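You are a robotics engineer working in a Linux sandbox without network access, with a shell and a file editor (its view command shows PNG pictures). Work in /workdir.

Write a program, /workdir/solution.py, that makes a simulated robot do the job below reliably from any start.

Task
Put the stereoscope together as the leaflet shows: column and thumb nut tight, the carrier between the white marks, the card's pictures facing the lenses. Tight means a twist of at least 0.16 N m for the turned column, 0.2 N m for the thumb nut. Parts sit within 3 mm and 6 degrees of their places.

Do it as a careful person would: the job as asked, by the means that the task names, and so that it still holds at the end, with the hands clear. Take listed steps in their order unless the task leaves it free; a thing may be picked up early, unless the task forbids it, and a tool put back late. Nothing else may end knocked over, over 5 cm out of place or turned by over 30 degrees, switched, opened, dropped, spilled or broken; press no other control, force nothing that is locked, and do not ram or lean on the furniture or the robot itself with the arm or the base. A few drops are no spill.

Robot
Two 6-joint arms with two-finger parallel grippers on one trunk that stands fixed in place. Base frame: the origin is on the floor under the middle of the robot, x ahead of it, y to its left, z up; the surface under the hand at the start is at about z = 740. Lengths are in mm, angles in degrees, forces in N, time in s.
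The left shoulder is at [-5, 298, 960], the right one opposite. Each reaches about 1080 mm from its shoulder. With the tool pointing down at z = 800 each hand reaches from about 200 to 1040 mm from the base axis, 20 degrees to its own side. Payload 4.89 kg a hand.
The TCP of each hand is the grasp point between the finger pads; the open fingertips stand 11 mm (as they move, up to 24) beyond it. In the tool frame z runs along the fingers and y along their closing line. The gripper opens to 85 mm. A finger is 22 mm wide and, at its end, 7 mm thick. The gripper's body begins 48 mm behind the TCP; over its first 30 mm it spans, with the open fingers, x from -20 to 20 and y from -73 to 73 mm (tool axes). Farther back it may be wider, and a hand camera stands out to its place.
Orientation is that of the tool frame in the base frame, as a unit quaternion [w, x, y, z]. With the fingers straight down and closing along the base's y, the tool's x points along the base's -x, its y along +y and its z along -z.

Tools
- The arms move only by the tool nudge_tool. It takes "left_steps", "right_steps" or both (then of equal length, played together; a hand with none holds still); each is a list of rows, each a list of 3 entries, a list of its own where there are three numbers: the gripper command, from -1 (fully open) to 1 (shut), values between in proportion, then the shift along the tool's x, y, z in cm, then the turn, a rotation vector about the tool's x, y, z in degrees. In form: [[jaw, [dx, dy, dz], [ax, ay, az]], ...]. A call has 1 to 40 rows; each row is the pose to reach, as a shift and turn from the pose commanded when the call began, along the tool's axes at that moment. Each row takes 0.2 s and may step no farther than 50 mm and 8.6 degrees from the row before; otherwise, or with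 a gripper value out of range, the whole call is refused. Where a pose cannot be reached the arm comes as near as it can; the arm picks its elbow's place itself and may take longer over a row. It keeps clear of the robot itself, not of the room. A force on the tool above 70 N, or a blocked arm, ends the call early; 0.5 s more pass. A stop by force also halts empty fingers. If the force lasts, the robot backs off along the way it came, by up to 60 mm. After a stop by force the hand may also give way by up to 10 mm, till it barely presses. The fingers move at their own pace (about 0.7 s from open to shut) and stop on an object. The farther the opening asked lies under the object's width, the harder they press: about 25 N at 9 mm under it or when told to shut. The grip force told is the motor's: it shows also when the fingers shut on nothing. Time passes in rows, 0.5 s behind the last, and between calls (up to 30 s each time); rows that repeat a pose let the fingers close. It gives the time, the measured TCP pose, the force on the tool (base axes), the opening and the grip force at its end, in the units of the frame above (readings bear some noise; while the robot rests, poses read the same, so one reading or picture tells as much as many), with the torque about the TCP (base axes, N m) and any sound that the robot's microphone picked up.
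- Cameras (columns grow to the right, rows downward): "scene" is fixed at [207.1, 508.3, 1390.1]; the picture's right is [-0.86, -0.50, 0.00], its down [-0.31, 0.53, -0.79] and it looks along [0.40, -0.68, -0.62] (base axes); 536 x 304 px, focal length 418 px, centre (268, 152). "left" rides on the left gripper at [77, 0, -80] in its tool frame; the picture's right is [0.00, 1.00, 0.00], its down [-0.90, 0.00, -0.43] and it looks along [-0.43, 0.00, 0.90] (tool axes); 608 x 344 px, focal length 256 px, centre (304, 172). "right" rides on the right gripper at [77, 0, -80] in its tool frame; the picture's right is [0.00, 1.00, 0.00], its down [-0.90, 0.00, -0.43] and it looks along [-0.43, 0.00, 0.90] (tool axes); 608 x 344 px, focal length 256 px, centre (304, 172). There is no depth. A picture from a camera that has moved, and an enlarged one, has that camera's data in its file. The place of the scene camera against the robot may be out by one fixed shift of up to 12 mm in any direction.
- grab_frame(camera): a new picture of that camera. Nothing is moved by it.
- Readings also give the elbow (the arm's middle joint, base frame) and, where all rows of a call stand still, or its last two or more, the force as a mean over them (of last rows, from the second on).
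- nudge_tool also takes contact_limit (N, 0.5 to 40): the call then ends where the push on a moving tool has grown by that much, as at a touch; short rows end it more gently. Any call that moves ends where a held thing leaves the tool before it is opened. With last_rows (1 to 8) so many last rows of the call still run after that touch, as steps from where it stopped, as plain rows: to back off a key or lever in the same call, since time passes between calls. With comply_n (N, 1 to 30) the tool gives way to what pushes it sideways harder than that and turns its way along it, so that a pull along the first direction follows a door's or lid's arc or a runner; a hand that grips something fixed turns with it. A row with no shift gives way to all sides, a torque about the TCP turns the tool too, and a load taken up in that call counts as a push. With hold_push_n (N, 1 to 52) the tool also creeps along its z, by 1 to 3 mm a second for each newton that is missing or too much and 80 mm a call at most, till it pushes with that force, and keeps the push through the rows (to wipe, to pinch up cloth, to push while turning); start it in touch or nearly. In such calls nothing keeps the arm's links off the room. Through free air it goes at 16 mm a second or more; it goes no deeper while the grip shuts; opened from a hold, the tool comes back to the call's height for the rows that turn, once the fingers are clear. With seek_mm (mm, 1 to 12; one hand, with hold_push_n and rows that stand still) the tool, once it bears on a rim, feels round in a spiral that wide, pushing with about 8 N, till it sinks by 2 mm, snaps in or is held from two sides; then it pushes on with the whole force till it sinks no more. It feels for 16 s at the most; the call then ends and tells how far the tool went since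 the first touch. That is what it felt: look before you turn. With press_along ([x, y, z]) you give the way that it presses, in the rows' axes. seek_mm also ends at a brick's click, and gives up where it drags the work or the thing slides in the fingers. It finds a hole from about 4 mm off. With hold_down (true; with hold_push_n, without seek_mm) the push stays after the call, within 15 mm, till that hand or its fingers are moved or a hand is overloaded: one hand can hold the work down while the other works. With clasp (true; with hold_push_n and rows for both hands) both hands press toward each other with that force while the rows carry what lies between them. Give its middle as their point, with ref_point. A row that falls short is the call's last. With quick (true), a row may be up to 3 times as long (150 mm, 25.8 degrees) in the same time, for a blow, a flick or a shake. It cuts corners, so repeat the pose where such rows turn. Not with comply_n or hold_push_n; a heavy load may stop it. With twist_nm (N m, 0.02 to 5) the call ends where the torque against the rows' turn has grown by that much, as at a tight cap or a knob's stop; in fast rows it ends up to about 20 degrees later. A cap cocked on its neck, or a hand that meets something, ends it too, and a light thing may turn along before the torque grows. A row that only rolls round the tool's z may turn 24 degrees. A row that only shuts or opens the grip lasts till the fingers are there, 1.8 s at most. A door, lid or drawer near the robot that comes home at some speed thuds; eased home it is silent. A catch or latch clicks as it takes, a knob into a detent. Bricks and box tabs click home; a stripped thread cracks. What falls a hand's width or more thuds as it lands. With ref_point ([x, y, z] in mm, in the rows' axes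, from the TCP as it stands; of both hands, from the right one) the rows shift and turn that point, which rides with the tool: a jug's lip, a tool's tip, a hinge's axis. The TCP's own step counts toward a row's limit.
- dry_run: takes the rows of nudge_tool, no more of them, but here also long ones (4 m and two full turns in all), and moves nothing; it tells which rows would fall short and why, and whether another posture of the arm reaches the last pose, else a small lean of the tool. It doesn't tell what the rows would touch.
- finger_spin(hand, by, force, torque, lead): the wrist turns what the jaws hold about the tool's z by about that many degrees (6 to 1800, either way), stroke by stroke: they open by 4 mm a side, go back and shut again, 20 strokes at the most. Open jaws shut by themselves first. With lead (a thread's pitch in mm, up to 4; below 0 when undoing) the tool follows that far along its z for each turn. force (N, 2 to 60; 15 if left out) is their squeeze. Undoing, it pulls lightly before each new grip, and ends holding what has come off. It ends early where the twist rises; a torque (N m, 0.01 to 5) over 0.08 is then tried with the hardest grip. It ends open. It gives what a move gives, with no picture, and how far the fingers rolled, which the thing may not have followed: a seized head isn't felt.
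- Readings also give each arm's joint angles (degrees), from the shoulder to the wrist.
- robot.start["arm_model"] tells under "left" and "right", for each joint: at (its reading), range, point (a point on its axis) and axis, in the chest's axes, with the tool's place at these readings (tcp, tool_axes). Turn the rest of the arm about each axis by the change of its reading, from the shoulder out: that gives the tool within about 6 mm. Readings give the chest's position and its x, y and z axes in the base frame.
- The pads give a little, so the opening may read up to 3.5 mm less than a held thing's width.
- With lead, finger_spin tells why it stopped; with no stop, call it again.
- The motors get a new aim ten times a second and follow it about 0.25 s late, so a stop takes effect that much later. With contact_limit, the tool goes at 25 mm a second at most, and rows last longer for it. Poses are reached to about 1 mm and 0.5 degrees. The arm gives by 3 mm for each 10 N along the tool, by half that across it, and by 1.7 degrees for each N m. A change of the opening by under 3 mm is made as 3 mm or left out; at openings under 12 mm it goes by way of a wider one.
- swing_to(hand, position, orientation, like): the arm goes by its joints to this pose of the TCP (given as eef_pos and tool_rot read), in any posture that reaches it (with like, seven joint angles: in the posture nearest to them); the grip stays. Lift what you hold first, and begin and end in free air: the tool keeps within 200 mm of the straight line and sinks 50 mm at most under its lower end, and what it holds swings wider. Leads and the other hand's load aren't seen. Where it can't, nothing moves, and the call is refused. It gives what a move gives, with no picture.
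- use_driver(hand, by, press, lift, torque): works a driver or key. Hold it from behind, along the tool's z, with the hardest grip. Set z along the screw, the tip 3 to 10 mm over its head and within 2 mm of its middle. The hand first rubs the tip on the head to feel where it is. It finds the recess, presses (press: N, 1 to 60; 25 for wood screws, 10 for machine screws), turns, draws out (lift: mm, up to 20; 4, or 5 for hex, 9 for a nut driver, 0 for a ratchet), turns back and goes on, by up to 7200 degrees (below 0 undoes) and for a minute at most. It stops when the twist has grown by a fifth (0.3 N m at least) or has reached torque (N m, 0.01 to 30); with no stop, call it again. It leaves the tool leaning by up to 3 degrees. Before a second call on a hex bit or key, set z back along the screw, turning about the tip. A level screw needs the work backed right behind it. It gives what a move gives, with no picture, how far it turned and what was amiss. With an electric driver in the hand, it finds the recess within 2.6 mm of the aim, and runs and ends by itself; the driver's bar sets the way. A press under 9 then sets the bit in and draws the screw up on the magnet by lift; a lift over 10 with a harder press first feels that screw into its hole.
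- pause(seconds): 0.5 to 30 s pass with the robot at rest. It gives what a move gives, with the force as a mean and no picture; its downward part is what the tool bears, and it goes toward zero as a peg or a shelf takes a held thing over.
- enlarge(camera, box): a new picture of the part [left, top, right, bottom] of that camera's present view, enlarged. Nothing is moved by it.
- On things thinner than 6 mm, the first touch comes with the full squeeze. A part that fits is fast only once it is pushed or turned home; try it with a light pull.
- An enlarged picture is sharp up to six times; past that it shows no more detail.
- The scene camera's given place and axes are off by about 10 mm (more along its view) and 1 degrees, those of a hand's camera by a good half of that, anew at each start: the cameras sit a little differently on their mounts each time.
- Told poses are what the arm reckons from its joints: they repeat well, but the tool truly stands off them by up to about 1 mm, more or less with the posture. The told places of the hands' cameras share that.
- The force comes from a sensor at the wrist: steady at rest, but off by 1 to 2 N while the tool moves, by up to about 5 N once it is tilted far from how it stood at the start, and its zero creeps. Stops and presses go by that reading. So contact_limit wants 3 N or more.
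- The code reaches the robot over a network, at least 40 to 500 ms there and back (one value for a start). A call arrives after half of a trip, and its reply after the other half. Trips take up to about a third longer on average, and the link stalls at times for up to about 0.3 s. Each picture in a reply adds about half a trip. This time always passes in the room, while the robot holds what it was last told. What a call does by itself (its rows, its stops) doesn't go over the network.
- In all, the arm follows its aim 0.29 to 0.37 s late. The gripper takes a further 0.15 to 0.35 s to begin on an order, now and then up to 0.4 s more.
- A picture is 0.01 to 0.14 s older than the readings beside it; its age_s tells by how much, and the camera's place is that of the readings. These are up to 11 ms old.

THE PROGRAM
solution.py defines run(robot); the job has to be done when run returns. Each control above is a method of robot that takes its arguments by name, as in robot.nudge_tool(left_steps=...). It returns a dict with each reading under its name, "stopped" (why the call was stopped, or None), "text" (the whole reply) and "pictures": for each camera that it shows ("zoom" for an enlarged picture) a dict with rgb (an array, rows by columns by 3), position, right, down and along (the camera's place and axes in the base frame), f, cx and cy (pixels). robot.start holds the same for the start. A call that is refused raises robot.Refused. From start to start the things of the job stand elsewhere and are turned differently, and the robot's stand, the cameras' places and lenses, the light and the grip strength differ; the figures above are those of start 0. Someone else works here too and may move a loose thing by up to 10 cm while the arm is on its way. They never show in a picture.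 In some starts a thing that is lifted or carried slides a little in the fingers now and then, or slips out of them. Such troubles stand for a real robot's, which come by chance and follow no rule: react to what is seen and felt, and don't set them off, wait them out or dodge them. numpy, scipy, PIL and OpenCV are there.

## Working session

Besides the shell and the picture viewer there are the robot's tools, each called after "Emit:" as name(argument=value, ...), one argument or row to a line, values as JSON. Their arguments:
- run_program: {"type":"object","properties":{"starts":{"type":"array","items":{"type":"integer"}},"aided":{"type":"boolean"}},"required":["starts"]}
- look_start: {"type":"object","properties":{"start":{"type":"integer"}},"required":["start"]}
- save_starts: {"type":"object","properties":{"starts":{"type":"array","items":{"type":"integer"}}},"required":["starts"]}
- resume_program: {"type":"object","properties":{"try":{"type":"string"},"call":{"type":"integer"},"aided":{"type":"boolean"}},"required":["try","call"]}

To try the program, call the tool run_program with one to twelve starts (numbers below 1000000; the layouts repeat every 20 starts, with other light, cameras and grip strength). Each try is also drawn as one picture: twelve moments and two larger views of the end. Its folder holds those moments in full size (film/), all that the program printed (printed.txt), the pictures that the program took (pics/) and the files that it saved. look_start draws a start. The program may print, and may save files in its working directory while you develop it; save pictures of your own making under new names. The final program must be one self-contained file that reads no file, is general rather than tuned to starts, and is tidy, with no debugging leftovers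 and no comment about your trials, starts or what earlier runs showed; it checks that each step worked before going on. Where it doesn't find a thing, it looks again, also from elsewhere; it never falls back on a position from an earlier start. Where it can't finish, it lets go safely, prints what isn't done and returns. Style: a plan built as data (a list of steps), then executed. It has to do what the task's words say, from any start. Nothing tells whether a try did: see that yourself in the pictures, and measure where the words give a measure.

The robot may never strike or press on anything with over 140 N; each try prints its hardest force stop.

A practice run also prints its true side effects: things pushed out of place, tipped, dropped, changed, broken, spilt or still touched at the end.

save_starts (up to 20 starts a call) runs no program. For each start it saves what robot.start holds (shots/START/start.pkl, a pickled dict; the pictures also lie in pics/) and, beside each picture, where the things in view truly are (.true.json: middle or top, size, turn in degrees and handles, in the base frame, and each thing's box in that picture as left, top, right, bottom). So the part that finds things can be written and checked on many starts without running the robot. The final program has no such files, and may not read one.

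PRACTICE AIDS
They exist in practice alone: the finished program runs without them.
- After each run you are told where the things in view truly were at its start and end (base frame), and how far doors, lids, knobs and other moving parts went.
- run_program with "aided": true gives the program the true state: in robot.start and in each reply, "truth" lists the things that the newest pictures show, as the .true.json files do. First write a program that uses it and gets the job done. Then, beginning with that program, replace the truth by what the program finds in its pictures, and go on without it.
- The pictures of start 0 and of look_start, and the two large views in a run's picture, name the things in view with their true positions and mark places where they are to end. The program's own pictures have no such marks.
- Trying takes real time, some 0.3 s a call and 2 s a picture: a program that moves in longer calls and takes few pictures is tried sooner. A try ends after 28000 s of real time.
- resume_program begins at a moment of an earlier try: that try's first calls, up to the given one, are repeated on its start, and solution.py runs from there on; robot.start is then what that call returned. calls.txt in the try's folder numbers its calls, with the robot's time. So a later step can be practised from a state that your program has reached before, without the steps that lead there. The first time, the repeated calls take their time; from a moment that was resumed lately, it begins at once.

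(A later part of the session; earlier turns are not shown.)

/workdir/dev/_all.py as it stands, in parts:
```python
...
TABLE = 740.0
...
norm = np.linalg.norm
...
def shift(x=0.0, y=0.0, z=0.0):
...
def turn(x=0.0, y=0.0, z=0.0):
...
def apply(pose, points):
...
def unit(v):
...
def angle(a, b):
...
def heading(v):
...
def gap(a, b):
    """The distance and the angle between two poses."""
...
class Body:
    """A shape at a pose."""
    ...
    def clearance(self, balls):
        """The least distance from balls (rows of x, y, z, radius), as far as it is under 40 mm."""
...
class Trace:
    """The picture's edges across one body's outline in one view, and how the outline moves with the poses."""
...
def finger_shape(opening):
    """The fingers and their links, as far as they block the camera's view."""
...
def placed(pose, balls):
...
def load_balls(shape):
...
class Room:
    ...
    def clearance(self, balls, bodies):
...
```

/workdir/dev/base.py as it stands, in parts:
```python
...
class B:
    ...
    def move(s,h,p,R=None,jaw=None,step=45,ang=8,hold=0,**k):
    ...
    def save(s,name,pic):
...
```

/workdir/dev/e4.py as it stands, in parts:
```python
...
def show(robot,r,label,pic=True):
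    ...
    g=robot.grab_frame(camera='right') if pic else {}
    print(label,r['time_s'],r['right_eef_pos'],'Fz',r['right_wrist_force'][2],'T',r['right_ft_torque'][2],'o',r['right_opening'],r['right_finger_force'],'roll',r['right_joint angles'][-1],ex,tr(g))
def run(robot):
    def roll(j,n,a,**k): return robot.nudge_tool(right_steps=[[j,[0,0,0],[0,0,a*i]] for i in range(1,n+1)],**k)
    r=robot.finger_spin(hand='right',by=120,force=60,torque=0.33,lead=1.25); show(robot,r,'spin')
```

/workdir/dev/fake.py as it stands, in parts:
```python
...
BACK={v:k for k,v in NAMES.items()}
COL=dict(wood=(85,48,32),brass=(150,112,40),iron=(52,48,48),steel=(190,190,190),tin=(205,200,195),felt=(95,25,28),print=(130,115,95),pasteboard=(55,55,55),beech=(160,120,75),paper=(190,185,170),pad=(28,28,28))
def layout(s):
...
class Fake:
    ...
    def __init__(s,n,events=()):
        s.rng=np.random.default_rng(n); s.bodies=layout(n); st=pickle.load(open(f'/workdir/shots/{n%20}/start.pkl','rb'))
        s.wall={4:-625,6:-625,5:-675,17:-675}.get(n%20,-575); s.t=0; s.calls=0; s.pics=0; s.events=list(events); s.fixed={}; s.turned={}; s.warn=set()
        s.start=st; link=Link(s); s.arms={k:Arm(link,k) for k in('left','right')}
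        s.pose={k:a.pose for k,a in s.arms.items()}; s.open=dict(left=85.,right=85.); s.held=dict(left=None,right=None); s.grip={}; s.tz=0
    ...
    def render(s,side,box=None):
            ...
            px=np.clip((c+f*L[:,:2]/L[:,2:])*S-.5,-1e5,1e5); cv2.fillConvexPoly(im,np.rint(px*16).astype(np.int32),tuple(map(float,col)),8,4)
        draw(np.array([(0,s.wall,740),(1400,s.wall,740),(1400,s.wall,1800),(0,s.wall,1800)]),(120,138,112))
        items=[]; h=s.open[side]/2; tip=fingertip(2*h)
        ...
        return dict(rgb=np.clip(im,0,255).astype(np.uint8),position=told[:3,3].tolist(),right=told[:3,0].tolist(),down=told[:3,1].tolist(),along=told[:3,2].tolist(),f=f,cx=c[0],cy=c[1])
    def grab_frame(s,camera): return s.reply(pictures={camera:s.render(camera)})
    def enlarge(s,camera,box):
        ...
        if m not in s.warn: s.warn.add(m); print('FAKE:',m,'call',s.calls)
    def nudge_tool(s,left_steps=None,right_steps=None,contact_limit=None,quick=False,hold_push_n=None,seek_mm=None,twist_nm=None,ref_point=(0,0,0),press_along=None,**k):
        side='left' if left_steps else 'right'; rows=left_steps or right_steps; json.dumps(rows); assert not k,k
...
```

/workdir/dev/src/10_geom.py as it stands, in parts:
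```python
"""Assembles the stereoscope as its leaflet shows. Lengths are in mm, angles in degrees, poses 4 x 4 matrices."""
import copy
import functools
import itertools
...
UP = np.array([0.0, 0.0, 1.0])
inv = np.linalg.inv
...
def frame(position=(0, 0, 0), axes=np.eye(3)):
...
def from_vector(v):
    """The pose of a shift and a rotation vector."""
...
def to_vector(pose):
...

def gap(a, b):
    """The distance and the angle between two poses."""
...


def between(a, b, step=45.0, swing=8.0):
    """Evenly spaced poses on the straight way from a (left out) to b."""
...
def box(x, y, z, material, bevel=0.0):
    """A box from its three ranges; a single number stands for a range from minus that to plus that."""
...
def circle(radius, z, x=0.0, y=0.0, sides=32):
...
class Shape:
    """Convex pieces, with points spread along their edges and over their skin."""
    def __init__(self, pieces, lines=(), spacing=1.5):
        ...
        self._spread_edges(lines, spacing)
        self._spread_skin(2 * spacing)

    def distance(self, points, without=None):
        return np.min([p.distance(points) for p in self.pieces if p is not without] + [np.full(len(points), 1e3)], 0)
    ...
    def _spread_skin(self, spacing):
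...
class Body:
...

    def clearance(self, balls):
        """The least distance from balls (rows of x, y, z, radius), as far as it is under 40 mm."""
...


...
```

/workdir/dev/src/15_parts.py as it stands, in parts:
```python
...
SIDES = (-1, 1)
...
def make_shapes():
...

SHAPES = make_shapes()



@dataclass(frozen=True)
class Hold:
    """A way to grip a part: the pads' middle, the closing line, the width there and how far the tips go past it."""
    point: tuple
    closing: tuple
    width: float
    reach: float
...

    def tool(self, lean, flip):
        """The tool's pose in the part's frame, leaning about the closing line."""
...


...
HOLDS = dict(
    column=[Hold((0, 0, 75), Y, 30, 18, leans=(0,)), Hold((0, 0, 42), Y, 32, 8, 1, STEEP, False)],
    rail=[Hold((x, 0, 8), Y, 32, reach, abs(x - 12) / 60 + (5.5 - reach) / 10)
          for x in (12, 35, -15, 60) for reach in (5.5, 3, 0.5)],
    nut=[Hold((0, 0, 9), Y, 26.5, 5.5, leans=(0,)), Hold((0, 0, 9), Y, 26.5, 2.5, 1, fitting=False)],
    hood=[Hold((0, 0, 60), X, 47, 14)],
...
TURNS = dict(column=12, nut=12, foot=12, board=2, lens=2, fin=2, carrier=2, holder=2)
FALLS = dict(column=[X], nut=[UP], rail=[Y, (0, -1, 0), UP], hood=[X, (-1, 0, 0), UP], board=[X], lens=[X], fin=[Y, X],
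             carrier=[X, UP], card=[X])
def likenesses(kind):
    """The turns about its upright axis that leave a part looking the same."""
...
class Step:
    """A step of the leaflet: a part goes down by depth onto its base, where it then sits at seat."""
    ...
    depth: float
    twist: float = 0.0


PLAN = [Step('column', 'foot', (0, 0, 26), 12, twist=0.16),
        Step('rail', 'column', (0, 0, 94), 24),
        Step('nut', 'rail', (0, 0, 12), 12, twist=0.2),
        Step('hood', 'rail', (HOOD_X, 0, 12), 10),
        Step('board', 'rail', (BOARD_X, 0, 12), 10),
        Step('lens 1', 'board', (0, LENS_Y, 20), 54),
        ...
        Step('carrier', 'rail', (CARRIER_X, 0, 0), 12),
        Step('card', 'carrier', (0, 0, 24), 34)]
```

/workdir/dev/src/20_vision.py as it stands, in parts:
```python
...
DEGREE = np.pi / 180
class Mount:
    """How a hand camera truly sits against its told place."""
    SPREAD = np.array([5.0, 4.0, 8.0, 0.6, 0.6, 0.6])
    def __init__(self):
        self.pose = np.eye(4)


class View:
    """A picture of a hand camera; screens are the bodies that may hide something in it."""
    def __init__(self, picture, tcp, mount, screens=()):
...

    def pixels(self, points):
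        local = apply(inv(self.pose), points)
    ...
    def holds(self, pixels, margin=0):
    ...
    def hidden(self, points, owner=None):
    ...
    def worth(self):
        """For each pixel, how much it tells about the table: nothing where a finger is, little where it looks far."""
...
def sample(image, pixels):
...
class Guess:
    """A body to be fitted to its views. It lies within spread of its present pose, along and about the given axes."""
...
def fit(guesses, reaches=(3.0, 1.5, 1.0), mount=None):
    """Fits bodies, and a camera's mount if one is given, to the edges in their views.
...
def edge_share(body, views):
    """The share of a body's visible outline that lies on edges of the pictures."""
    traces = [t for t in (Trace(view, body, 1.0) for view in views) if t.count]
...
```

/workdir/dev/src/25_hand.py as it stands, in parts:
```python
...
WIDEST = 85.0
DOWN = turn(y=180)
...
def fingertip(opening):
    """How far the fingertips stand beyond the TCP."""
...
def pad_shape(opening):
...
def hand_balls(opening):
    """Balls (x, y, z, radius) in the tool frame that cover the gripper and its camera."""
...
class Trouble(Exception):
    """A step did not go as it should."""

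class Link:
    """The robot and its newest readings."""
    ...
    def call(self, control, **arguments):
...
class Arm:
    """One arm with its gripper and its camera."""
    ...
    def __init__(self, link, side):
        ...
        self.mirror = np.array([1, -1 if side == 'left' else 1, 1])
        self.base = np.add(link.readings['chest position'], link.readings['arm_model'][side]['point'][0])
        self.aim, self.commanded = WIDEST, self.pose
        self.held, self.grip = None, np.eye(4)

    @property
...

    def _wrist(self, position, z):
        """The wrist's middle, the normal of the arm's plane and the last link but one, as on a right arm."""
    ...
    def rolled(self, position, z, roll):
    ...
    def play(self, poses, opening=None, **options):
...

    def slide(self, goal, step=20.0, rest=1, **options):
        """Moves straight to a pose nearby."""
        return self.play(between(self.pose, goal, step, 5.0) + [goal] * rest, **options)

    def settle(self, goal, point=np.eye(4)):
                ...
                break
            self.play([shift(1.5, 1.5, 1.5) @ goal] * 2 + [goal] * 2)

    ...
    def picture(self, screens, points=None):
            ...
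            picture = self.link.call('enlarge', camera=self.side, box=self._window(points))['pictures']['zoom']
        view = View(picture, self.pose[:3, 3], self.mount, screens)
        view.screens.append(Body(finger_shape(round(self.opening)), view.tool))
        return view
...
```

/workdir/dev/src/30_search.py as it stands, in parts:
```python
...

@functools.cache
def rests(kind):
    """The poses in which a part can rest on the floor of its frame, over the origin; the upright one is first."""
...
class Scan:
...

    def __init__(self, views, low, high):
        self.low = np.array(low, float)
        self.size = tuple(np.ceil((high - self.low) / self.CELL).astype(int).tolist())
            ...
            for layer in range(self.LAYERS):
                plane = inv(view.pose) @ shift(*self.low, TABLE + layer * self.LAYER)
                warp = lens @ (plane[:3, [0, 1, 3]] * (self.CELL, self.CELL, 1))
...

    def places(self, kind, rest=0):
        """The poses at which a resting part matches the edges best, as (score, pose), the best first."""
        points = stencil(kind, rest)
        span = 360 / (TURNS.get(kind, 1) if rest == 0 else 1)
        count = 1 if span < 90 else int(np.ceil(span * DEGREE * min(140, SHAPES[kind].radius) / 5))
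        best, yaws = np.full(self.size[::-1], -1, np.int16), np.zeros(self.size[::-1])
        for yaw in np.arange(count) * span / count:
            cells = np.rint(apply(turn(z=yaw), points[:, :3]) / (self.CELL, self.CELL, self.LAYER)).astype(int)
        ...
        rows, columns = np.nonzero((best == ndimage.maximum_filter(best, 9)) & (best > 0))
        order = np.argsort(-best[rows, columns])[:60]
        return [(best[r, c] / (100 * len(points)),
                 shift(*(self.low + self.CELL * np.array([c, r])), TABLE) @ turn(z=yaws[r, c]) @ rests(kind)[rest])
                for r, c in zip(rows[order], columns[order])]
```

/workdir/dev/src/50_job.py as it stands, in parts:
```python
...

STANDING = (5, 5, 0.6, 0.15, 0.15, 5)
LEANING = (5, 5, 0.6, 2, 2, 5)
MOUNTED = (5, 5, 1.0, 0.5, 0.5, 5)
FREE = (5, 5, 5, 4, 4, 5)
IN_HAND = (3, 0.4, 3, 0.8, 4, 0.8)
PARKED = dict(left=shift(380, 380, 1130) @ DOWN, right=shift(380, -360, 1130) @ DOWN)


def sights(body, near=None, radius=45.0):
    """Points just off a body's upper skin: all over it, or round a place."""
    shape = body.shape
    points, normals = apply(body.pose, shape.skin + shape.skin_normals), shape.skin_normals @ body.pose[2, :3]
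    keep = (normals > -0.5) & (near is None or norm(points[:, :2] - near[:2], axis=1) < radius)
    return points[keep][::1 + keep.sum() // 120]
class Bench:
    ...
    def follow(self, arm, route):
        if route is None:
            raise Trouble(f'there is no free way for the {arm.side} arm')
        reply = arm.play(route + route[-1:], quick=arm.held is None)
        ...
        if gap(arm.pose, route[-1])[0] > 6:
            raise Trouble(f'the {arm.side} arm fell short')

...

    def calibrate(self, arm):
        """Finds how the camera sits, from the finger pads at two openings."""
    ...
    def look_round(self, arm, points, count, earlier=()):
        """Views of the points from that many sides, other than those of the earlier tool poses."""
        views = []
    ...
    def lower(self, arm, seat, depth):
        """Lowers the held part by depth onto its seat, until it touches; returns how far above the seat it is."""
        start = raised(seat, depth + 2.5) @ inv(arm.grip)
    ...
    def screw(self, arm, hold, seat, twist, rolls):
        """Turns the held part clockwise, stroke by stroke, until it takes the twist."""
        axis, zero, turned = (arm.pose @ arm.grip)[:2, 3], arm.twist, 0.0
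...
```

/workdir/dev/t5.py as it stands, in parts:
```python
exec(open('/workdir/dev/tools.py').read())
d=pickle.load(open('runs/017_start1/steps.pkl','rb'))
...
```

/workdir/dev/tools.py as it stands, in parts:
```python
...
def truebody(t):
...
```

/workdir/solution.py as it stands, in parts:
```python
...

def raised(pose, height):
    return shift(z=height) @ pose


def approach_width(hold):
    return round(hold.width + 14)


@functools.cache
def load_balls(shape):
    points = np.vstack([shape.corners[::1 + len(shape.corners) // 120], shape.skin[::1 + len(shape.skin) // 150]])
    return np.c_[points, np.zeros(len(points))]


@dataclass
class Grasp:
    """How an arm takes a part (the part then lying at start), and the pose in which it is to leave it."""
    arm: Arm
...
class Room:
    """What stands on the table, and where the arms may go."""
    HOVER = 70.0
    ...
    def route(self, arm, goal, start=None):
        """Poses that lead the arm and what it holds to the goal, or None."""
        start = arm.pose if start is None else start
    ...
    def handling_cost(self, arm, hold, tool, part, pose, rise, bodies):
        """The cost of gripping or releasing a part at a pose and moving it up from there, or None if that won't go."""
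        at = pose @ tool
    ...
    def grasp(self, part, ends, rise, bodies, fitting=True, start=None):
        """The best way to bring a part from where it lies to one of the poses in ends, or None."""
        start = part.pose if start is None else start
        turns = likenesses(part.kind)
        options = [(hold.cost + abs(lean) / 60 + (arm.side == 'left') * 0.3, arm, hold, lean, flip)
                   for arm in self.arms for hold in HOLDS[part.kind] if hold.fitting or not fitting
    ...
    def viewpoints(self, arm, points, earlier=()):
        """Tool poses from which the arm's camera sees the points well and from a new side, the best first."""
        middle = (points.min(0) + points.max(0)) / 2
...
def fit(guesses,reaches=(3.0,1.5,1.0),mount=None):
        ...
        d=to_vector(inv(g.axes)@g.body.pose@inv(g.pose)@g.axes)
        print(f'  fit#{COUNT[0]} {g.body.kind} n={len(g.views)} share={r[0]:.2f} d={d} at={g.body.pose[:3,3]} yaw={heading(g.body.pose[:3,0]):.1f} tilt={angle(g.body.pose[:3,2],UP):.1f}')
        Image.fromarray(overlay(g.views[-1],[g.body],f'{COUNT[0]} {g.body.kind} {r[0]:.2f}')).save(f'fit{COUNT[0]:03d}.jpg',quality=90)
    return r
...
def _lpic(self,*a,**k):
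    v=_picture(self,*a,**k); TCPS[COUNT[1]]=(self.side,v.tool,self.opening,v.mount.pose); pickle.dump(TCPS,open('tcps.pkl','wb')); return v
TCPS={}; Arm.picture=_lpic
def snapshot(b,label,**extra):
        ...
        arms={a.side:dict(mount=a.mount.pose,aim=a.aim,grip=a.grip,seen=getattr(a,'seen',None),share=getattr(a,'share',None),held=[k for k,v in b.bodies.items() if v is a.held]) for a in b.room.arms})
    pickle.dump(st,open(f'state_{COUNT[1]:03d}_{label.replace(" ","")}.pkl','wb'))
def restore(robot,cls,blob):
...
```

```bash
cd /workdir; python3 - <<'E'
p='/workdir/dev/src/20_vision.py'; s=open(p).read()
s=s.replace('''    """How a hand camera truly sits against its told place."""''','''    """How a hand camera truly sits against its told place, and the hues that the table has in its pictures."""''')
s=s.replace('''        self.pose = np.eye(4)


class View''','''        self.pose, self.table = np.eye(4), np.zeros(3)


class View''')
s=s.rstrip('\n')+'''


def locate(body, views, spread, reach=6.0):
    """Fits a body that is expected within reach of its pose; returns the share of its outline that was found."""
    guess = Guess(body, views, spread)
    if reach > 3:
        looks_round = TURNS.get(body.kind, 1) > 2 and abs(body.pose[2, 2]) > 0.9
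        guess.search(reach, 0 if looks_round else min(10.0, reach / body.shape.radius / DEGREE))
    return fit([guess], (2.0, 1.2, 0.8))[0]


def hues(rgb):
    """Red over green, green over blue and brightness, as logarithms."""
    red, green, blue = np.moveaxis(np.log(np.asarray(rgb, float) + 8), -1, 0)
    return np.stack([red - green, green - blue, (red + green + blue) / 3], -1)


def colour_share(body, views):
    """How well the views show a body's colours at its pose, from 0 to 1; each of its main materials counts alike."""
    shape, some = body.shape, np.random.default_rng(0).permutation(len(body.shape.skin))[:300]
    some = some[np.isin(shape.skin_materials[some], list(COLOURS))]
    materials, normals = shape.skin_materials[some], shape.skin_normals[some] @ body.pose[:3, :3].T
    points = apply(body.pose, shape.skin[some]) + 0.3 * normals
    means, spreads = np.array([COLOURS[material] for material in materials]).transpose(1, 0, 2)
    matches, counts = np.zeros(len(some)), np.zeros(len(some))
    for view in views:
        pixels, eye = view.pixels(points), view.pose[:3, 3]
        seen = view.holds(pixels) & ((unit(eye - points) * normals).sum(1) > 0.3)
        seen[seen] = ~(view.hidden(points[seen], body) | hidden(points[seen], eye, [body]))
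        if seen.any():
            misses = (hues(sample(view.rgb, pixels[seen])) - view.mount.table - means[seen]) / spreads[seen]
            matches[seen] += np.exp(-0.25 * (misses ** 2).sum(1))
            counts += seen
    groups = [materials == m for m in set(materials) if counts[materials == m].sum() > 0.08 * counts.sum()]
    return float(np.mean([matches[group].sum() / counts[group].sum() for group in groups])) if groups else 0.0


'''
open(p,'w').write(s)
p='/workdir/dev/src/15_parts.py'; s=open(p).read()
s=s.replace('''SHAPES = make_shapes()


''','''SHAPES = make_shapes()

# The hues of each material against those of the table, and how much they vary.
COLOURS = dict(wood=((0.32, 0.21, -0.75), (0.12, 0.12, 0.5)), brass=((0.24, 0.70, -0.6), (0.12, 0.22, 0.5)),
               beech=((0.21, 0.31, -0.25), (0.07, 0.10, 0.4)), iron=((0.05, 0.06, -0.75), (0.08, 0.10, 0.35)),
               tin=((0.04, 0.04, 0.3), (0.07, 0.10, 0.6)), felt=((0.50, 0.03, -0.3), (0.18, 0.12, 0.6)),
               paper=((0.06, 0.06, 0.35), (0.08, 0.10, 0.4)), print=((0.14, 0.28, -0.2), (0.2, 0.25, 0.5)),
               pasteboard=((0.03, 0.03, -0.9), (0.07, 0.09, 0.5)))

''')
s=s.replace('''FALLS = dict(''','''SLOTS = dict(lens=[(-35, 45, 6), (-35, -45, 6)], card=[(35, 0, 6)])
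FALLS = dict(''')
open(p,'w').write(s)
p='/workdir/dev/src/30_search.py'; s=open(p).read()
s=s.replace('''    def __init__(self, views, low, high):
        self.low = np.array(low, float)''','''    def __init__(self, views, low=(270, -740), high=(1130, 330), floor=TABLE):
        self.low, self.floor = np.array(low, float), floor''').replace("TABLE + layer * self.LAYER","floor + layer * self.LAYER")
s=s.replace('''        span = 360 / (TURNS.get(kind, 1) if rest == 0 else 1)
        count = 1 if span < 90 else''','''        span = 60 if kind == 'leaflet' else 360 / (TURNS.get(kind, 1) if abs(rests(kind)[rest][2, 2]) > 0.9 else 1)
        count = 1 if span < 45 else''').replace("for yaw in np.arange(count) * span / count:","for yaw in (np.arange(count) / count - 0.5) * span:").replace("np.array([c, r])), TABLE)","np.array([c, r])), self.floor)")
s=s.replace('''    def places(self''','''    def wall(self):
        """The y of the wall on the right, from the long edge at its foot; None if there is no such edge."""
        xs, ys = (self.low[i] + self.CELL * np.arange(self.size[i]) for i in (0, 1))
        clearness = self.edges[0].real[:, (xs > 380) & (xs < 900)].mean(1) * (ys < -480)
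        return ys[clearness.argmax()] if clearness.max() > 0.2 else None

    def places(self''')
s=s.rstrip('\n')+'''


def reversed_pose(body):
    """The body's pose if it stood the other way round in the same place."""
    return body.pose @ shift(*body.shape.middle) @ turn(z=180) @ shift(*-body.shape.middle)


def overlap(a, b):
    return min(x.clearance(placed(y.pose, load_balls(y.shape))) for x, y in ((a, b), (b, a))) < -2


@dataclass
class Find:
    """A body as fitted to views, and how well its edges and its colours agree with them."""
    body: Body
    edges: float = 0.0
    colours: float = 0.0

    @property
    def rating(self):
        return self.edges + self.colours

    @property
    def likely(self):
        return self.edges > 0.42 and self.colours > 0.3

    @property
    def sure(self):
        return self.edges > 0.54 and self.colours > 0.42


def examine(body, views, spread, reach=5.0):
    """Fits a copy of the body to the views; one that differs at its two ends is tried both ways round."""
    views, finds = [view.without(body) for view in views], []
    for pose in [body.pose] + ([reversed_pose(body)] if body.kind in ('rail', 'hood', 'card') else []):
        trial = replace(body, pose=pose)
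        finds.append(Find(trial, locate(trial, views, spread, reach), colour_share(trial, views)))
    return max(finds, key=lambda find: find.rating)


def search(kind, views, scan, allowed, expected=()):
    """Looks for a thing at the expected poses, then all over the scan in each way that it can rest; None if in vain."""

    def scanned(rest):
        bodies = ((score, Body(SHAPES[kind], pose, kind)) for score, pose in scan.places(kind, rest))
        bodies = itertools.islice(((score, body) for score, body in bodies if allowed(body)), 25)
        return [body for _, body in sorted(bodies, key=lambda b: -b[0] - 0.5 * colour_share(b[1], views))[:3]]

    best = Find(None)
    first = [body for body in (Body(SHAPES[kind], pose, kind) for pose in expected) if allowed(body)]
    for bodies in itertools.chain([first], map(scanned, range(kind in SLOTS, len(rests(kind))))):
        for body in bodies:
            find = examine(body, views, standing(body), 15 if kind == 'leaflet' else 5)
            best = max(best, find, key=lambda f: (f.sure, f.likely, f.rating))
            if best.sure:
                return best.body
    return best.body if best.likely else None


'''
s=s.replace('''@functools.cache
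def rests''','''STANDING = (5, 5, 0.6, 0.15, 0.15, 5)
LEANING = (5, 5, 0.8, 2, 2, 5)
MOUNTED = (5, 5, 1.0, 0.5, 0.5, 5)
FREE = (5, 5, 5, 4, 4, 5)


def standing(body):
    """How far the pose of a loose thing may differ from the expected one."""
    return LEANING if body.kind in SLOTS or body.pose[2, 2] < 0.99 else STANDING


@functools.cache
def rests''')
open(p,'w').write(s)
p='/workdir/dev/src/20_vision.py'; s=open(p).read()
s=s.replace('''    def pixels(self, points):''','''    def without(self, body):
        view = copy.copy(self)
        view.screens = [screen for screen in self.screens if screen is not body]
        return view

    def pixels(self, points):''')
open(p,'w').write(s)
p='/workdir/dev/src/50_job.py'; s=open(p).read()
s=s.replace('''STANDING = (5, 5, 0.6, 0.15, 0.15, 5)
LEANING = (5, 5, 0.6, 2, 2, 5)
MOUNTED = (5, 5, 1.0, 0.5, 0.5, 5)
FREE = (5, 5, 5, 4, 4, 5)
''','')
open(p,'w').write(s)
E
cat > /tmp/a.py <<'E'
exec(open('/workdir/dev/tools.py').read())
import time
_ex=examine; LOG=[]
def examine(*a,**k):
    f=_ex(*a,**k); LOG.append(f); return f
for s in SURVEYS[int(sys.argv[1])::2]:
    V,d=survey(s); B=[truebody(t) for t in d['truth'] if t['name'] in NAMES]
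    v0=View(d['start']['pictures']['right'],d['start']['right_eef_pos'],Mount()); v0.screens=[Body(finger_shape(85),v0.tool)]
    V[0].mount.table=np.median(hues(v0.rgb[v0.worth()>.5]),0)
    t=time.time(); sc=Scan(V); o=[]; found=[]; W=sc.wall()
    def allowed(c):
        pts=apply(c.pose,c.shape.corners)
        return pts[:,1].min()>W-10 and pts[:,0].max()<1200 and not any(overlap(c,f) for f in found if not(f.kind=='holder' and c.kind in SLOTS))
    for k in ('holder','foot','leaflet','rail','hood','nut','column','carrier','board','fin','card','lens','lens'):
        for v in V: v.screens[:-1]=found
        LOG.clear(); ex=[found[0].pose@t@shift(*q) for t in likenesses('holder') for q in SLOTS[k]] if k in SLOTS else []
        r=search(k,V,sc,allowed,ex)
        if r is None: o.append(f'{k} NONE '+str([(round(f.edges,2),round(f.colours,2)) for f in LOG])); continue
        found.append(r); b=min([b for b in B if b.kind==k],key=lambda b:norm(b.middle-r.middle)); e=norm(b.middle-r.middle)
        a=min(gap(b.pose@t,r.pose)[1] for t in likenesses(k)) if TURNS.get(k,1)<3 else angle(b.pose[:3,2],r.pose[:3,2])
        f=[f for f in LOG if f.body is r][0]; w=max([f for f in LOG if norm(f.body.middle-b.middle)>15],key=lambda f:f.rating,default=None)
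        o.append((f'{k[:4]} {"!!%.0f,%.0f "%(e,a) if e>6 or a>4 else ""}{f.edges:.2f},{f.colours:.2f}'+(f'/{w.edges:.2f},{w.colours:.2f}' if w else '')).replace('0.','.'))
    t1=time.time()-t; m=V[0].mount; old=m.pose.copy()
    fit(pad_guesses(s,m)+[Guess(b,V,standing(b)) for b in found if b.kind!='leaflet'],(3,2,1.2),m)
    E=[min(norm((b.middle-r.middle)[:2]) for b in B if b.kind==r.kind) for r in found if r.kind!='leaflet']
    print(s,' '.join(o),round(t1,1),round(time.time()-t,1),'err',np.mean(E).round(1),np.max(E).round(1))
E
export OMP_NUM_THREADS=1; python3 /tmp/a.py 0 > /tmp/o0 & python3 /tmp/a.py 1 > /tmp/o1; wait; cat /tmp/o0 /tmp/o1
```

```text
20 hold .71,.60 foot .73,.66 leaf .62,.76 rail .67,.62 hood .69,.63 nut .73,.54 colu .72,.69/.22,.42 carr .65,.48 boar .73,.62 fin .70,.57 card .87,.77 lens .72,.66 lens .70,.68 14.3 18.3 err 0.7 1.2
22 hold .67,.67 foot .74,.77 leaf .78,.79 rail .80,.71 hood .74,.68 nut .71,.65 colu .72,.61 carr .64,.60 boar .70,.62 fin .69,.63 card .78,.80 lens .68,.79 lens .60,.81 14.2 18.6 err 1.0 2.0
24 hold .66,.64 foot .75,.68 leaf .59,.70 rail .70,.70 hood .63,.70 nut .71,.47 colu .69,.52 carr .63,.41/.36,.72 boar .61,.55 fin .62,.55 card .82,.79 lens .71,.70 lens .74,.73 22.6 27.4 err 0.7 1.2
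26 hold .60,.66 foot .74,.72 leaflet NONE [(0.27, 0.69), (0.26, 0.69), (0.27, 0.69)] rail .77,.71 hood .64,.68 nut .65,.60 colu .69,.65 carr .67,.59 board NONE [(0.24, 0.45), (0.22, 0.48), (0.23, 0.46), (0.3, 0.23), (0.27, 0.29), (0.31, 0.29)] fin .68,.62/.47,.72 card .80,.79 lens .67,.75 lens .65,.75 18.2 21.1 err 0.4 0.8
28 hold .61,.64 foot .80,.74 leaf .77,.76 rail .84,.71 hood .73,.60 nut .70,.58 colu .74,.58 carr .70,.62 boar .72,.58 fin .71,.64 card .86,.74 lens .71,.72 lens .76,.70 11.4 15.7 err 0.6 1.2
30 hold .64,.70 foot .74,.77 leaf .68,.79 rail .76,.74 hood .63,.53 nut .67,.52 colu .68,.61 carr .63,.54 boar .67,.56 fin .62,.52/.46,.73 card .77,.82 lens .64,.74 lens .55,.74 15.7 20.2 err 0.5 0.8
32 hold .74,.69 foot .78,.74 leaf .65,.75 rail .81,.73 hood .71,.61 nut .66,.59 colu .76,.64/.25,.40 carr .70,.57 boar .69,.56 fin .74,.66 card .81,.84 lens .70,.74 lens .64,.79 16.9 21.6 err 0.6 1.1
34 hold .72,.60 foot .77,.76 leaf .63,.76 rail .76,.68 hood .80,.78 nut .74,.55 colu .72,.65 carr .72,.60 boar .75,.55/.26,.39 fin .77,.64 card .87,.62 lens .73,.63 lens .70,.63 13.7 16.5 err 0.5 1.0
36 hold .68,.60 foot .70,.77 leaf .66,.79 rail .72,.66 hood .68,.77 nut .65,.50 colu .67,.57/.32,.57 carr .69,.55 boar .73,.69 fin .65,.68 card .77,.78 lens .64,.71 lens !!5,5 .61,.67 16.4 20.1 err 0.4 0.6
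39 hold .74,.60 foot .73,.75 leaf .71,.79 rail .74,.70 hood .64,.66 nut .66,.50 colu .69,.65 carr .62,.59 boar .65,.68 fin .70,.70 card .77,.80 lens .73,.65 lens .65,.64 14.5 18.8 err 1.3 2.0
21 hold .49,.70/.31,.55 foot .61,.68 leaflet NONE [(0.28, 0.71), (0.28, 0.7), (0.26, 0.71)] rail .56,.66 hood .55,.54 nut .60,.53 colu .57,.62 carr .50,.52/.35,.48 boar .48,.59/.29,.58 fin .53,.55/.47,.61 card .72,.84 lens .56,.76 lens .63,.72/.51,.74 25.1 29.3 err 0.7 1.4
23 hold .70,.63 foot .73,.72 leaf .68,.78 rail .80,.76 hood .69,.57 nut .71,.44 colu .70,.66 carr .69,.61 boar .70,.54/.33,.67 fin .73,.63 card .85,.69 lens .69,.67 lens .67,.68 15.5 18.5 err 0.5 0.9
25 hold .64,.66 foot .71,.71 leaf .65,.77 rail .80,.55 hood .72,.68 nut .68,.59 colu .71,.69 carr .61,.59 boar .61,.61 fin .70,.61 card .83,.79 lens .70,.69 lens .63,.69 14.1 17.8 err 0.8 1.8
27 hold .71,.65 foot .71,.73 leaf .65,.64 rail .67,.56 hood .69,.66 nut .73,.60 colu .68,.54/.44,.44 carr .68,.48 boar .66,.58 fin .66,.65 card .85,.78 lens .70,.66 lens .66,.69 16.9 20.8 err 1.2 1.8
29 hold .65,.66 foot .69,.69 leaflet NONE [(0.3, 0.69), (0.3, 0.69), (0.3, 0.69)] rail .74,.64 hood .69,.58 nut .67,.62 colu .70,.64 carr .66,.46 boar .66,.55 fin .68,.59 card .75,.79 lens .65,.69 lens .61,.68 16.1 20.3 err 0.4 1.0
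31 hold .67,.64 foot .78,.76 leaf .76,.76 rail .84,.73 hood .71,.55 nut .70,.50 colu .75,.64 carr .68,.59 boar .74,.66 fin .76,.69 card .81,.78 lens .70,.73 lens .58,.73 16.0 20.9 err 0.5 1.0
33 hold .59,.63 foot .74,.71 leaf .67,.73 rail .69,.67 hood .66,.57 nut .67,.57 colu .72,.57 carr .64,.57 boar .67,.58 fin .64,.57 card .81,.69 lens .67,.63 lens .64,.63 14.4 19.2 err 1.1 1.6
35 hold .58,.69 foot .74,.77 leaf .72,.76 rail .79,.71 hood .72,.66 nut .71,.66 colu .69,.62 carr .66,.63 boar .69,.58 fin !!267,48 .64,.76/.64,.76 card .80,.83 lens .66,.75 lens .62,.75 16.0 19.6 err 23.2 267.8
38 hold .65,.67 foot .70,.67 leaf .66,.74 rail .72,.66 hood .64,.58 nut .68,.61 colu .64,.54/.47,.28 carr .63,.51 boar .63,.49 fin .63,.66 card .80,.83 lens .65,.77 lens .61,.77 15.4 19.3 err 0.6 1.6
```

```bash
cd /workdir; cat > /tmp/b.py <<'E'
exec(open('/workdir/dev/tools.py').read())
for s,k in ((21,'leaflet'),(26,'leaflet'),(35,'fin'),(30,'fin'),(26,'board')):
    V,d=survey(s); B=[truebody(t) for t in d['truth'] if t['name'] in NAMES]
    v0=View(d['start']['pictures']['right'],d['start']['right_eef_pos'],Mount()); v0.screens=[Body(finger_shape(85),v0.tool)]
    V[0].mount.table=np.median(hues(v0.rgb[v0.worth()>.5]),0); sc=Scan(V); b=[b for b in B if b.kind==k][0]; print(s,k,b.pose[:3,3])
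    O=[o for o in B if o is not b and o.kind not in('lens','card')]; n=0
    for v in V: v.screens[:-1]=O
    for score,p in sc.places(k):
        c=Body(SHAPES[k],p,k)
        if apply(p,c.shape.corners)[:,0].max()<1200 and not any(overlap(c,o) for o in O):
            f=examine(c,V,STANDING); print('  ',round(score,2),p[:2,3],round(heading(p[:3,0])),round(colour_share(c,V),2),'->',f.body.pose[:2,3],round(f.edges,2),round(f.colours,2),sum(Trace(v,f.body,1).count for v in V),any(overlap(f.body,o) for o in O)); n+=1
        if n>4: break
E
python3 /tmp/b.py
```

```text
21 leaflet [ 953.51 -242.32  740.5 ]
   0.63 [320.5   4. ] 0 0.7 -> [321.31   0.11] 0.29 0.7 635 False
   0.63 [320.5 -29. ] 0 0.7 -> [321.32 -28.43] 0.29 0.7 676 False
   0.61 [ 320.5 -101. ] 0 0.69 -> [ 321.39 -104.18] 0.29 0.7 718 False
   0.61 [320.5 121. ] 0 0.7 -> [321.13 122.24] 0.26 0.71 600 False
   0.61 [320.5 -68. ] 0 0.7 -> [321.34 -63.49] 0.29 0.7 711 False
26 leaflet [ 936.56 -287.63  740.5 ]
   0.63 [323.5 -35. ] 0 0.68 -> [323.44 -36.52] 0.26 0.68 711 False
   0.63 [323.5   1. ] 0 0.68 -> [323.46  -1.02] 0.26 0.69 666 False
   0.63 [323.5  25. ] 0 0.68 -> [323.51  29.12] 0.26 0.69 670 False
   0.63 [323.5  49. ] 0 0.68 -> [323.57  50.87] 0.26 0.69 658 False
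   0.62 [323.5 -56. ] 0 0.69 -> [323.43 -53.35] 0.26 0.69 722 False
35 fin [772. -41. 740.]
   0.44 [771. -44.] -45 0.46 -> [771.91 -41.6 ] 0.71 0.48 1160 False
   0.35 [333. 313.] -82 0.05 -> [335.52 310.04] 0.2 0.03 375 False
   0.35 [ 891. -242.] -90 0.77 -> [ 889.15 -242.64] 0.52 0.77 755 False
   0.32 [333.  13.] -82 0.06 -> [335.44   9.14] 0.24 0.03 840 False
   0.32 [333.  -8.] -90 0.08 -> [335.41 -15.4 ] 0.24 0.04 896 False
30 fin [ 609. -131.  740.]
   0.36 [ 609. -131.] -15 0.53 -> [ 608.12 -131.86] 0.62 0.52 1115 False
   0.34 [504. 121.] -60 0.12 -> [507.65 116.15] 0.49 0.12 526 False
   0.34 [330. 313.] -82 0.06 -> [329.19 311.28] 0.12 0.06 406 False
   0.33 [528.  82.] -60 0.13 -> [527.43  84.45] 0.39 0.13 588 False
   0.32 [ 813. -392.] -82 0.28 -> [ 811.66 -385.06] 0.31 0.28 518 False
26 board [959.  13. 740.]
   0.33 [750. 223.] -90 0.16 -> [754.45 223.73] 0.17 0.16 3218 False
   0.33 [ 747. -515.] 2 0.32 -> [ 746.6  -514.56] 0.25 0.32 3575 False
   0.32 [687. 238.] -90 0.19 -> [683.34 237.93] 0.32 0.2 3409 False
   0.32 [771. 238.] -90 0.21 -> [769.4  237.86] 0.26 0.21 3021 False
   0.31 [ 744. -476.] 2 0.29 -> [ 744.55 -479.24] 0.28 0.29 3548 False
```

```bash
cd /workdir; python3 - <<'E'
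def edit(p,*pairs):
    p='/workdir/dev/src/'+p; s=open(p).read()
    for a,b in zip(pairs[::2],pairs[1::2]):
        assert a in s,(p,a); s=s.replace(a,b,1)
    open(p,'w').write(s)
edit('30_search.py','''        order = np.argsort(-best[rows, columns])[:60]
        return [(best[r, c] / (100 * len(points)),
                 shift(*(self.low + self.CELL * np.array([c, r])), self.floor) @ turn(z=yaws[r, c]) @ rests(kind)[rest])
                for r, c in zip(rows[order], columns[order])]
''','''        for i in np.argsort(-best[rows, columns])[:300]:
            cell = rows[i], columns[i]
            place = shift(*(self.low + self.CELL * np.array(cell[::-1])), self.floor) @ turn(z=yaws[cell])
            yield best[cell] / (100 * len(points)), Body(SHAPES[kind], place @ rests(kind)[rest], kind)
''','"""The poses at which a resting part matches the edges best, as (score, pose), the best first."""','"""A resting part where it matches the edges, as (score, body), the best first."""',
'''    return min(x.clearance(placed(y.pose, load_balls(y.shape))) for x, y in ((a, b), (b, a))) < -2
''','''    return norm(a.middle - b.middle) < a.shape.radius + b.shape.radius and any(
        x.shape.distance(apply(inv(x.pose) @ y.pose, y.shape.sparse)).min() < -2 for x, y in ((a, b), (b, a)))
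''','''        bodies = ((score, Body(SHAPES[kind], pose, kind)) for score, pose in scan.places(kind, rest))
        bodies = itertools.islice(((score, body) for score, body in bodies if allowed(body)), 25)
        return [body for _, body in sorted(bodies, key=lambda b: -b[0] - 0.5 * colour_share(b[1], views))[:3]]

    best = Find(None)
    first = [body for body in (Body(SHAPES[kind], pose, kind) for pose in expected) if allowed(body)]
''','''        places = list(itertools.islice((place for place in scan.places(kind, rest) if allowed(place[1])), 20))
        places = [place for place in places if place[0] > places[0][0] - 0.15]
        return [body for _, body in sorted(places, key=lambda p: -p[0] - 0.4 * colour_share(p[1], views))[:3]]

    best, first = Find(None), [Body(SHAPES[kind], pose, kind) for pose in expected]
''')
edit('10_geom.py','''        self._spread_skin(2 * spacing)
''','''        self._spread_skin(2 * spacing)
        self.sparse = np.vstack([self.corners[::1 + len(self.corners) // 120], self.skin[::1 + len(self.skin) // 150]])
''','''def gap(a, b):''','''def raised(pose, height):
    return shift(z=height) @ pose


def levelled(pose, z):
    return shift(*pose[:2, 3], z) @ turn(z=heading(pose[:3, 0]))


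def apart(a, b):
    """The distance between two poses as seen from above."""
    return norm(a[:2, 3] - b[:2, 3])


def gap(a, b):''','''    def clearance(self, balls):''','''    def balls(self, pose=None):
        """Points all over the body, at its own pose or another, as balls of no size."""
        points = apply(self.pose if pose is None else pose, self.shape.sparse)
        return np.c_[points, np.zeros(len(points))]

    def clearance(self, balls):''')
edit('15_parts.py',"Step('nut', 'rail', (0, 0, 12), 12, twist=0.2)","Step('nut', 'column', (0, 0, 106), 12, twist=0.2)",
'''    twist: float = 0.0

''','''    twist: float = 0.0

    @property
    def rise(self):
        """How far above its seat or its resting place the part is clear of it."""
        return max(self.depth + 14, 30)

''','''        Step('card', 'carrier', (0, 0, 24), 34)]
''','''        Step('card', 'carrier', (0, 0, 24), 34)]
STEPS = {step.part: step for step in PLAN}
PITCH = 1.25


def seat_height(name):
    return seat_height(STEPS[name].base) + STEPS[name].seat[2] if name in STEPS else TABLE


def seat_of(step, bodies, bearing):
    """The pose that a step's part is to have; the rail, which can turn on the column, gets the given bearing."""
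    seat = levelled(bodies[step.base].pose @ shift(*step.seat), seat_height(step.part))
    return shift(*seat[:3, 3]) @ turn(z=bearing) if step.part == 'rail' else seat


''','''    def tool(self, lean, flip):''','''    @property
    def approach(self):
        """The opening with which the fingers come and go."""
        return round(self.width + 14)

    def tool(self, lean, flip):''')
edit('25_hand.py','''        self.held, self.grip = None, np.eye(4)
''','''        self.load, self.pads = None, []
        view = self._view(link.readings['pictures'][side], [])
        self.mount.table, self.first_view = np.median(hues(view.rgb[view.worth() > 0.5]), 0), view
''','''        view = View(picture, self.pose[:3, 3], self.mount, screens)
''','''        return self._view(picture, screens)

    def _view(self, picture, screens):
        view = View(picture, self.pose[:3, 3], self.mount, screens)
''','''class Link:''','''@dataclass
class Load:
    """A part in a hand: its pose there (grip), and how it last showed there in a picture (seen, share)."""
    body: Body
    hold: Hold
    origin: np.ndarray
    grip: np.ndarray
    seen: np.ndarray = None
    share: float = 0.0


class Link:''','''    def _wrist(self''','''    @property
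    def cargo(self):
        """Points of what the hand holds, as balls in the tool frame."""
        return np.zeros((0, 4)) if self.load is None else self.load.body.balls(self.load.grip)

    def _wrist(self''')
E
cat > dev/src/40_room.py <<'E'
# ----------------------------------------------------------------------------------------------------------------
# Planning: free ways, grips and viewpoints
# ----------------------------------------------------------------------------------------------------------------

NEIGHBOURS = Shape([box((-700, 300), (30, 700), (0, 40), 'air'), box((-700, 300), (160, 700), (0, 130), 'air'),
                    box((0, 300), (100, 700), (0, 270), 'air')], spacing=200)


@dataclass
class Grasp:
    """How an arm takes a part (the part then lying at start), and the pose in which it is to leave it."""
    arm: Arm
    hold: Hold
    tool: np.ndarray
    start: np.ndarray
    end: np.ndarray
    cost: float


class Room:
    """What stands on the table, and where the arms may go."""
    HOVER, TRANSIT, SNUG = 70.0, 105.0, 1.4

    def __init__(self, arms):
        self.arms, self.bodies, self.fences = arms, {}, []
        self.wall, self.back = -1000.0, 1200.0

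    def fence_in(self):
        """Keeps the arms out of the place to the left of the parts, and from behind the leaflet."""
        leaflet = self.bodies['leaflet'].balls()
        left = max(body.balls()[:, 1].max() for body in self.bodies.values())
        self.fences = [Body(NEIGHBOURS, shift(leaflet[:, 0].min(), left, TABLE))]
        self.back = leaflet[:, 0].max() + 10

    def others(self, *left_out):
        busy = list(left_out) + [arm.load.body for arm in self.arms if arm.load]
        return [body for body in self.bodies.values() if body not in busy] + self.fences

    def clearance(self, balls, bodies):
        low, high = (balls[:, :3] - balls[:, 3:]).min(0), (balls[:, :3] + balls[:, 3:]).max(0)
        near = [b for b in bodies if norm(np.clip(b.middle, low, high) - b.middle) < b.shape.radius + 40]
        return min([low[2] - TABLE, low[1] - self.wall - 10, self.back - high[0]] + [b.clearance(balls) for b in near])

    def room_at(self, arm, pose, opening, bodies, cargo=()):
        """How much room there is round an arm, its hand and its cargo (balls in the tool frame) at a pose."""
        links = arm.links(pose)
        if links is None:
            return -100.0
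        hand = placed(pose, np.vstack([hand_balls(round(opening)), *cargo]))
        return min(self.clearance(links, bodies) - 3, self.clearance(hand, bodies))

    def route(self, arm, goal):
        """Poses that lead the arm and what it holds to the goal, or None."""
        start, bodies, cargo = arm.pose, self.others(), arm.cargo
        other = self.arms[1 - self.arms.index(arm)]
        still = placed(other.pose, hand_balls(85)[hand_balls(85)[:, 3] > 6])
        still = still if other.links(other.pose) is None else np.vstack([still, other.links(other.pose)])

        def room(pose):
            least = self.room_at(arm, pose, arm.opening, bodies, [cargo])
            if least > -100:
                moving = np.vstack([arm.links(pose), placed(pose, np.array([(0, 0, -30, 80), (60, 0, -90, 60)]))])
                least = min(least, (cdist(moving[:, :3], still[:, :3]) - moving[:, 3:] - still[:, 3]).min() - 10)
            return least

        def above(pose, height):
            pose = raised(pose, max(0.0, height - pose[2, 3]))
            inward = unit((arm.base - pose[:3, 3]) * (1, 1, 0))
            return next((p for p in (shift(*inward * d) @ pose for d in range(0, 200, 20)) if arm.links(p) is not None),
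                        pose)

        def wanted(pose):
            return min([13.5] + [least for at, least in ends if apart(at, pose) < 80])

        ends = [(pose, max(room(pose), -20) - 1.5) for pose in (start, goal)]
        hanging = np.vstack([hand_balls(round(arm.opening)), cargo])
        low = max(TABLE + self.TRANSIT + pose[2, 3] - placed(pose, hanging)[:, 2].min() for pose in (start, goal))
        low = low if apart(start, goal) > 120 else 0.0
        top = max(start[2, 3], goal[2, 3], low)
        centre = arm.rolled(np.array([560, arm.base[1] * 0.45, 1120]), -UP, (arm.roll(start) + arm.roll(goal)) / 2)
        detours = [[above(start, h), above(goal, h)] for h in (low, top, top + 40, top + 90, top + 150, top + 220)]
        detours += [[above(start, h), centre, above(goal, h)] for h in (top + 40, 1060, 1130)]
        for detour in detours:
            corners = [start] + detour + [goal]
            legs = [(a, b) for a, b in zip(corners, corners[1:]) if max(gap(a, b)) > 0.5] or [(start, goal)]
            if all(room(pose) >= wanted(pose) for a, b in legs for pose in arm.swing(a, b, 16, 6)):
                return [pose for a, b in legs for pose in arm.swing(a, b, *((36, 7) if arm.load else (44, 14))) + [b]]
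        return None

    def handling_cost(self, arm, hold, tool, part, pose, rise, bodies):
        """The cost of gripping or releasing a part at a pose and moving it up from there, or None if that won't go."""
        at = pose @ tool
        lean, slant, least = angle(at[:3, 2], -UP), abs(at[2, 1]), 40.0
        if lean > 62 or slant > 0.35 or any(arm.links(raised(at, h)) is None for h in (0, rise)):
            return None
        for there, opening, near in ((at, hold.approach, bodies + [replace(part, pose=pose)]), (at, hold.width, bodies),
                                     (at @ shift(z=-self.HOVER), hold.approach, bodies),
                                     (at @ shift(z=-self.HOVER / 2), hold.approach, bodies),
                                     (raised(at, rise), hold.width, bodies)):
            least = min(least, self.room_at(arm, there, opening, near))
            if least < self.SNUG:
                return None
        return lean / 60 + 3 * slant + (abs(arm.roll(at)) / 200) ** 2 + max(0.0, 5 - least) / 20

    def grasp(self, part, ends, rise, bodies, fitting=True, start=None):
        """The best way to bring a part from where it lies to one of the poses in ends, or None.

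        Fitting is left to the right arm, and to the holds that are made for it.
        """
        start, turns, best = part.pose if start is None else start, likenesses(part.kind), None
        options = [(hold.cost + abs(lean) / 60 + (arm.side == 'left'), arm, hold, lean, flip)
                   for arm in self.arms[:1 if fitting else 2] for hold in HOLDS[part.kind] if hold.fitting or not fitting
                   for lean in hold.leans for flip in (SIDES if len(turns) == 1 else [1])]
        for cost, arm, hold, lean, flip in sorted(options, key=lambda option: option[0]):
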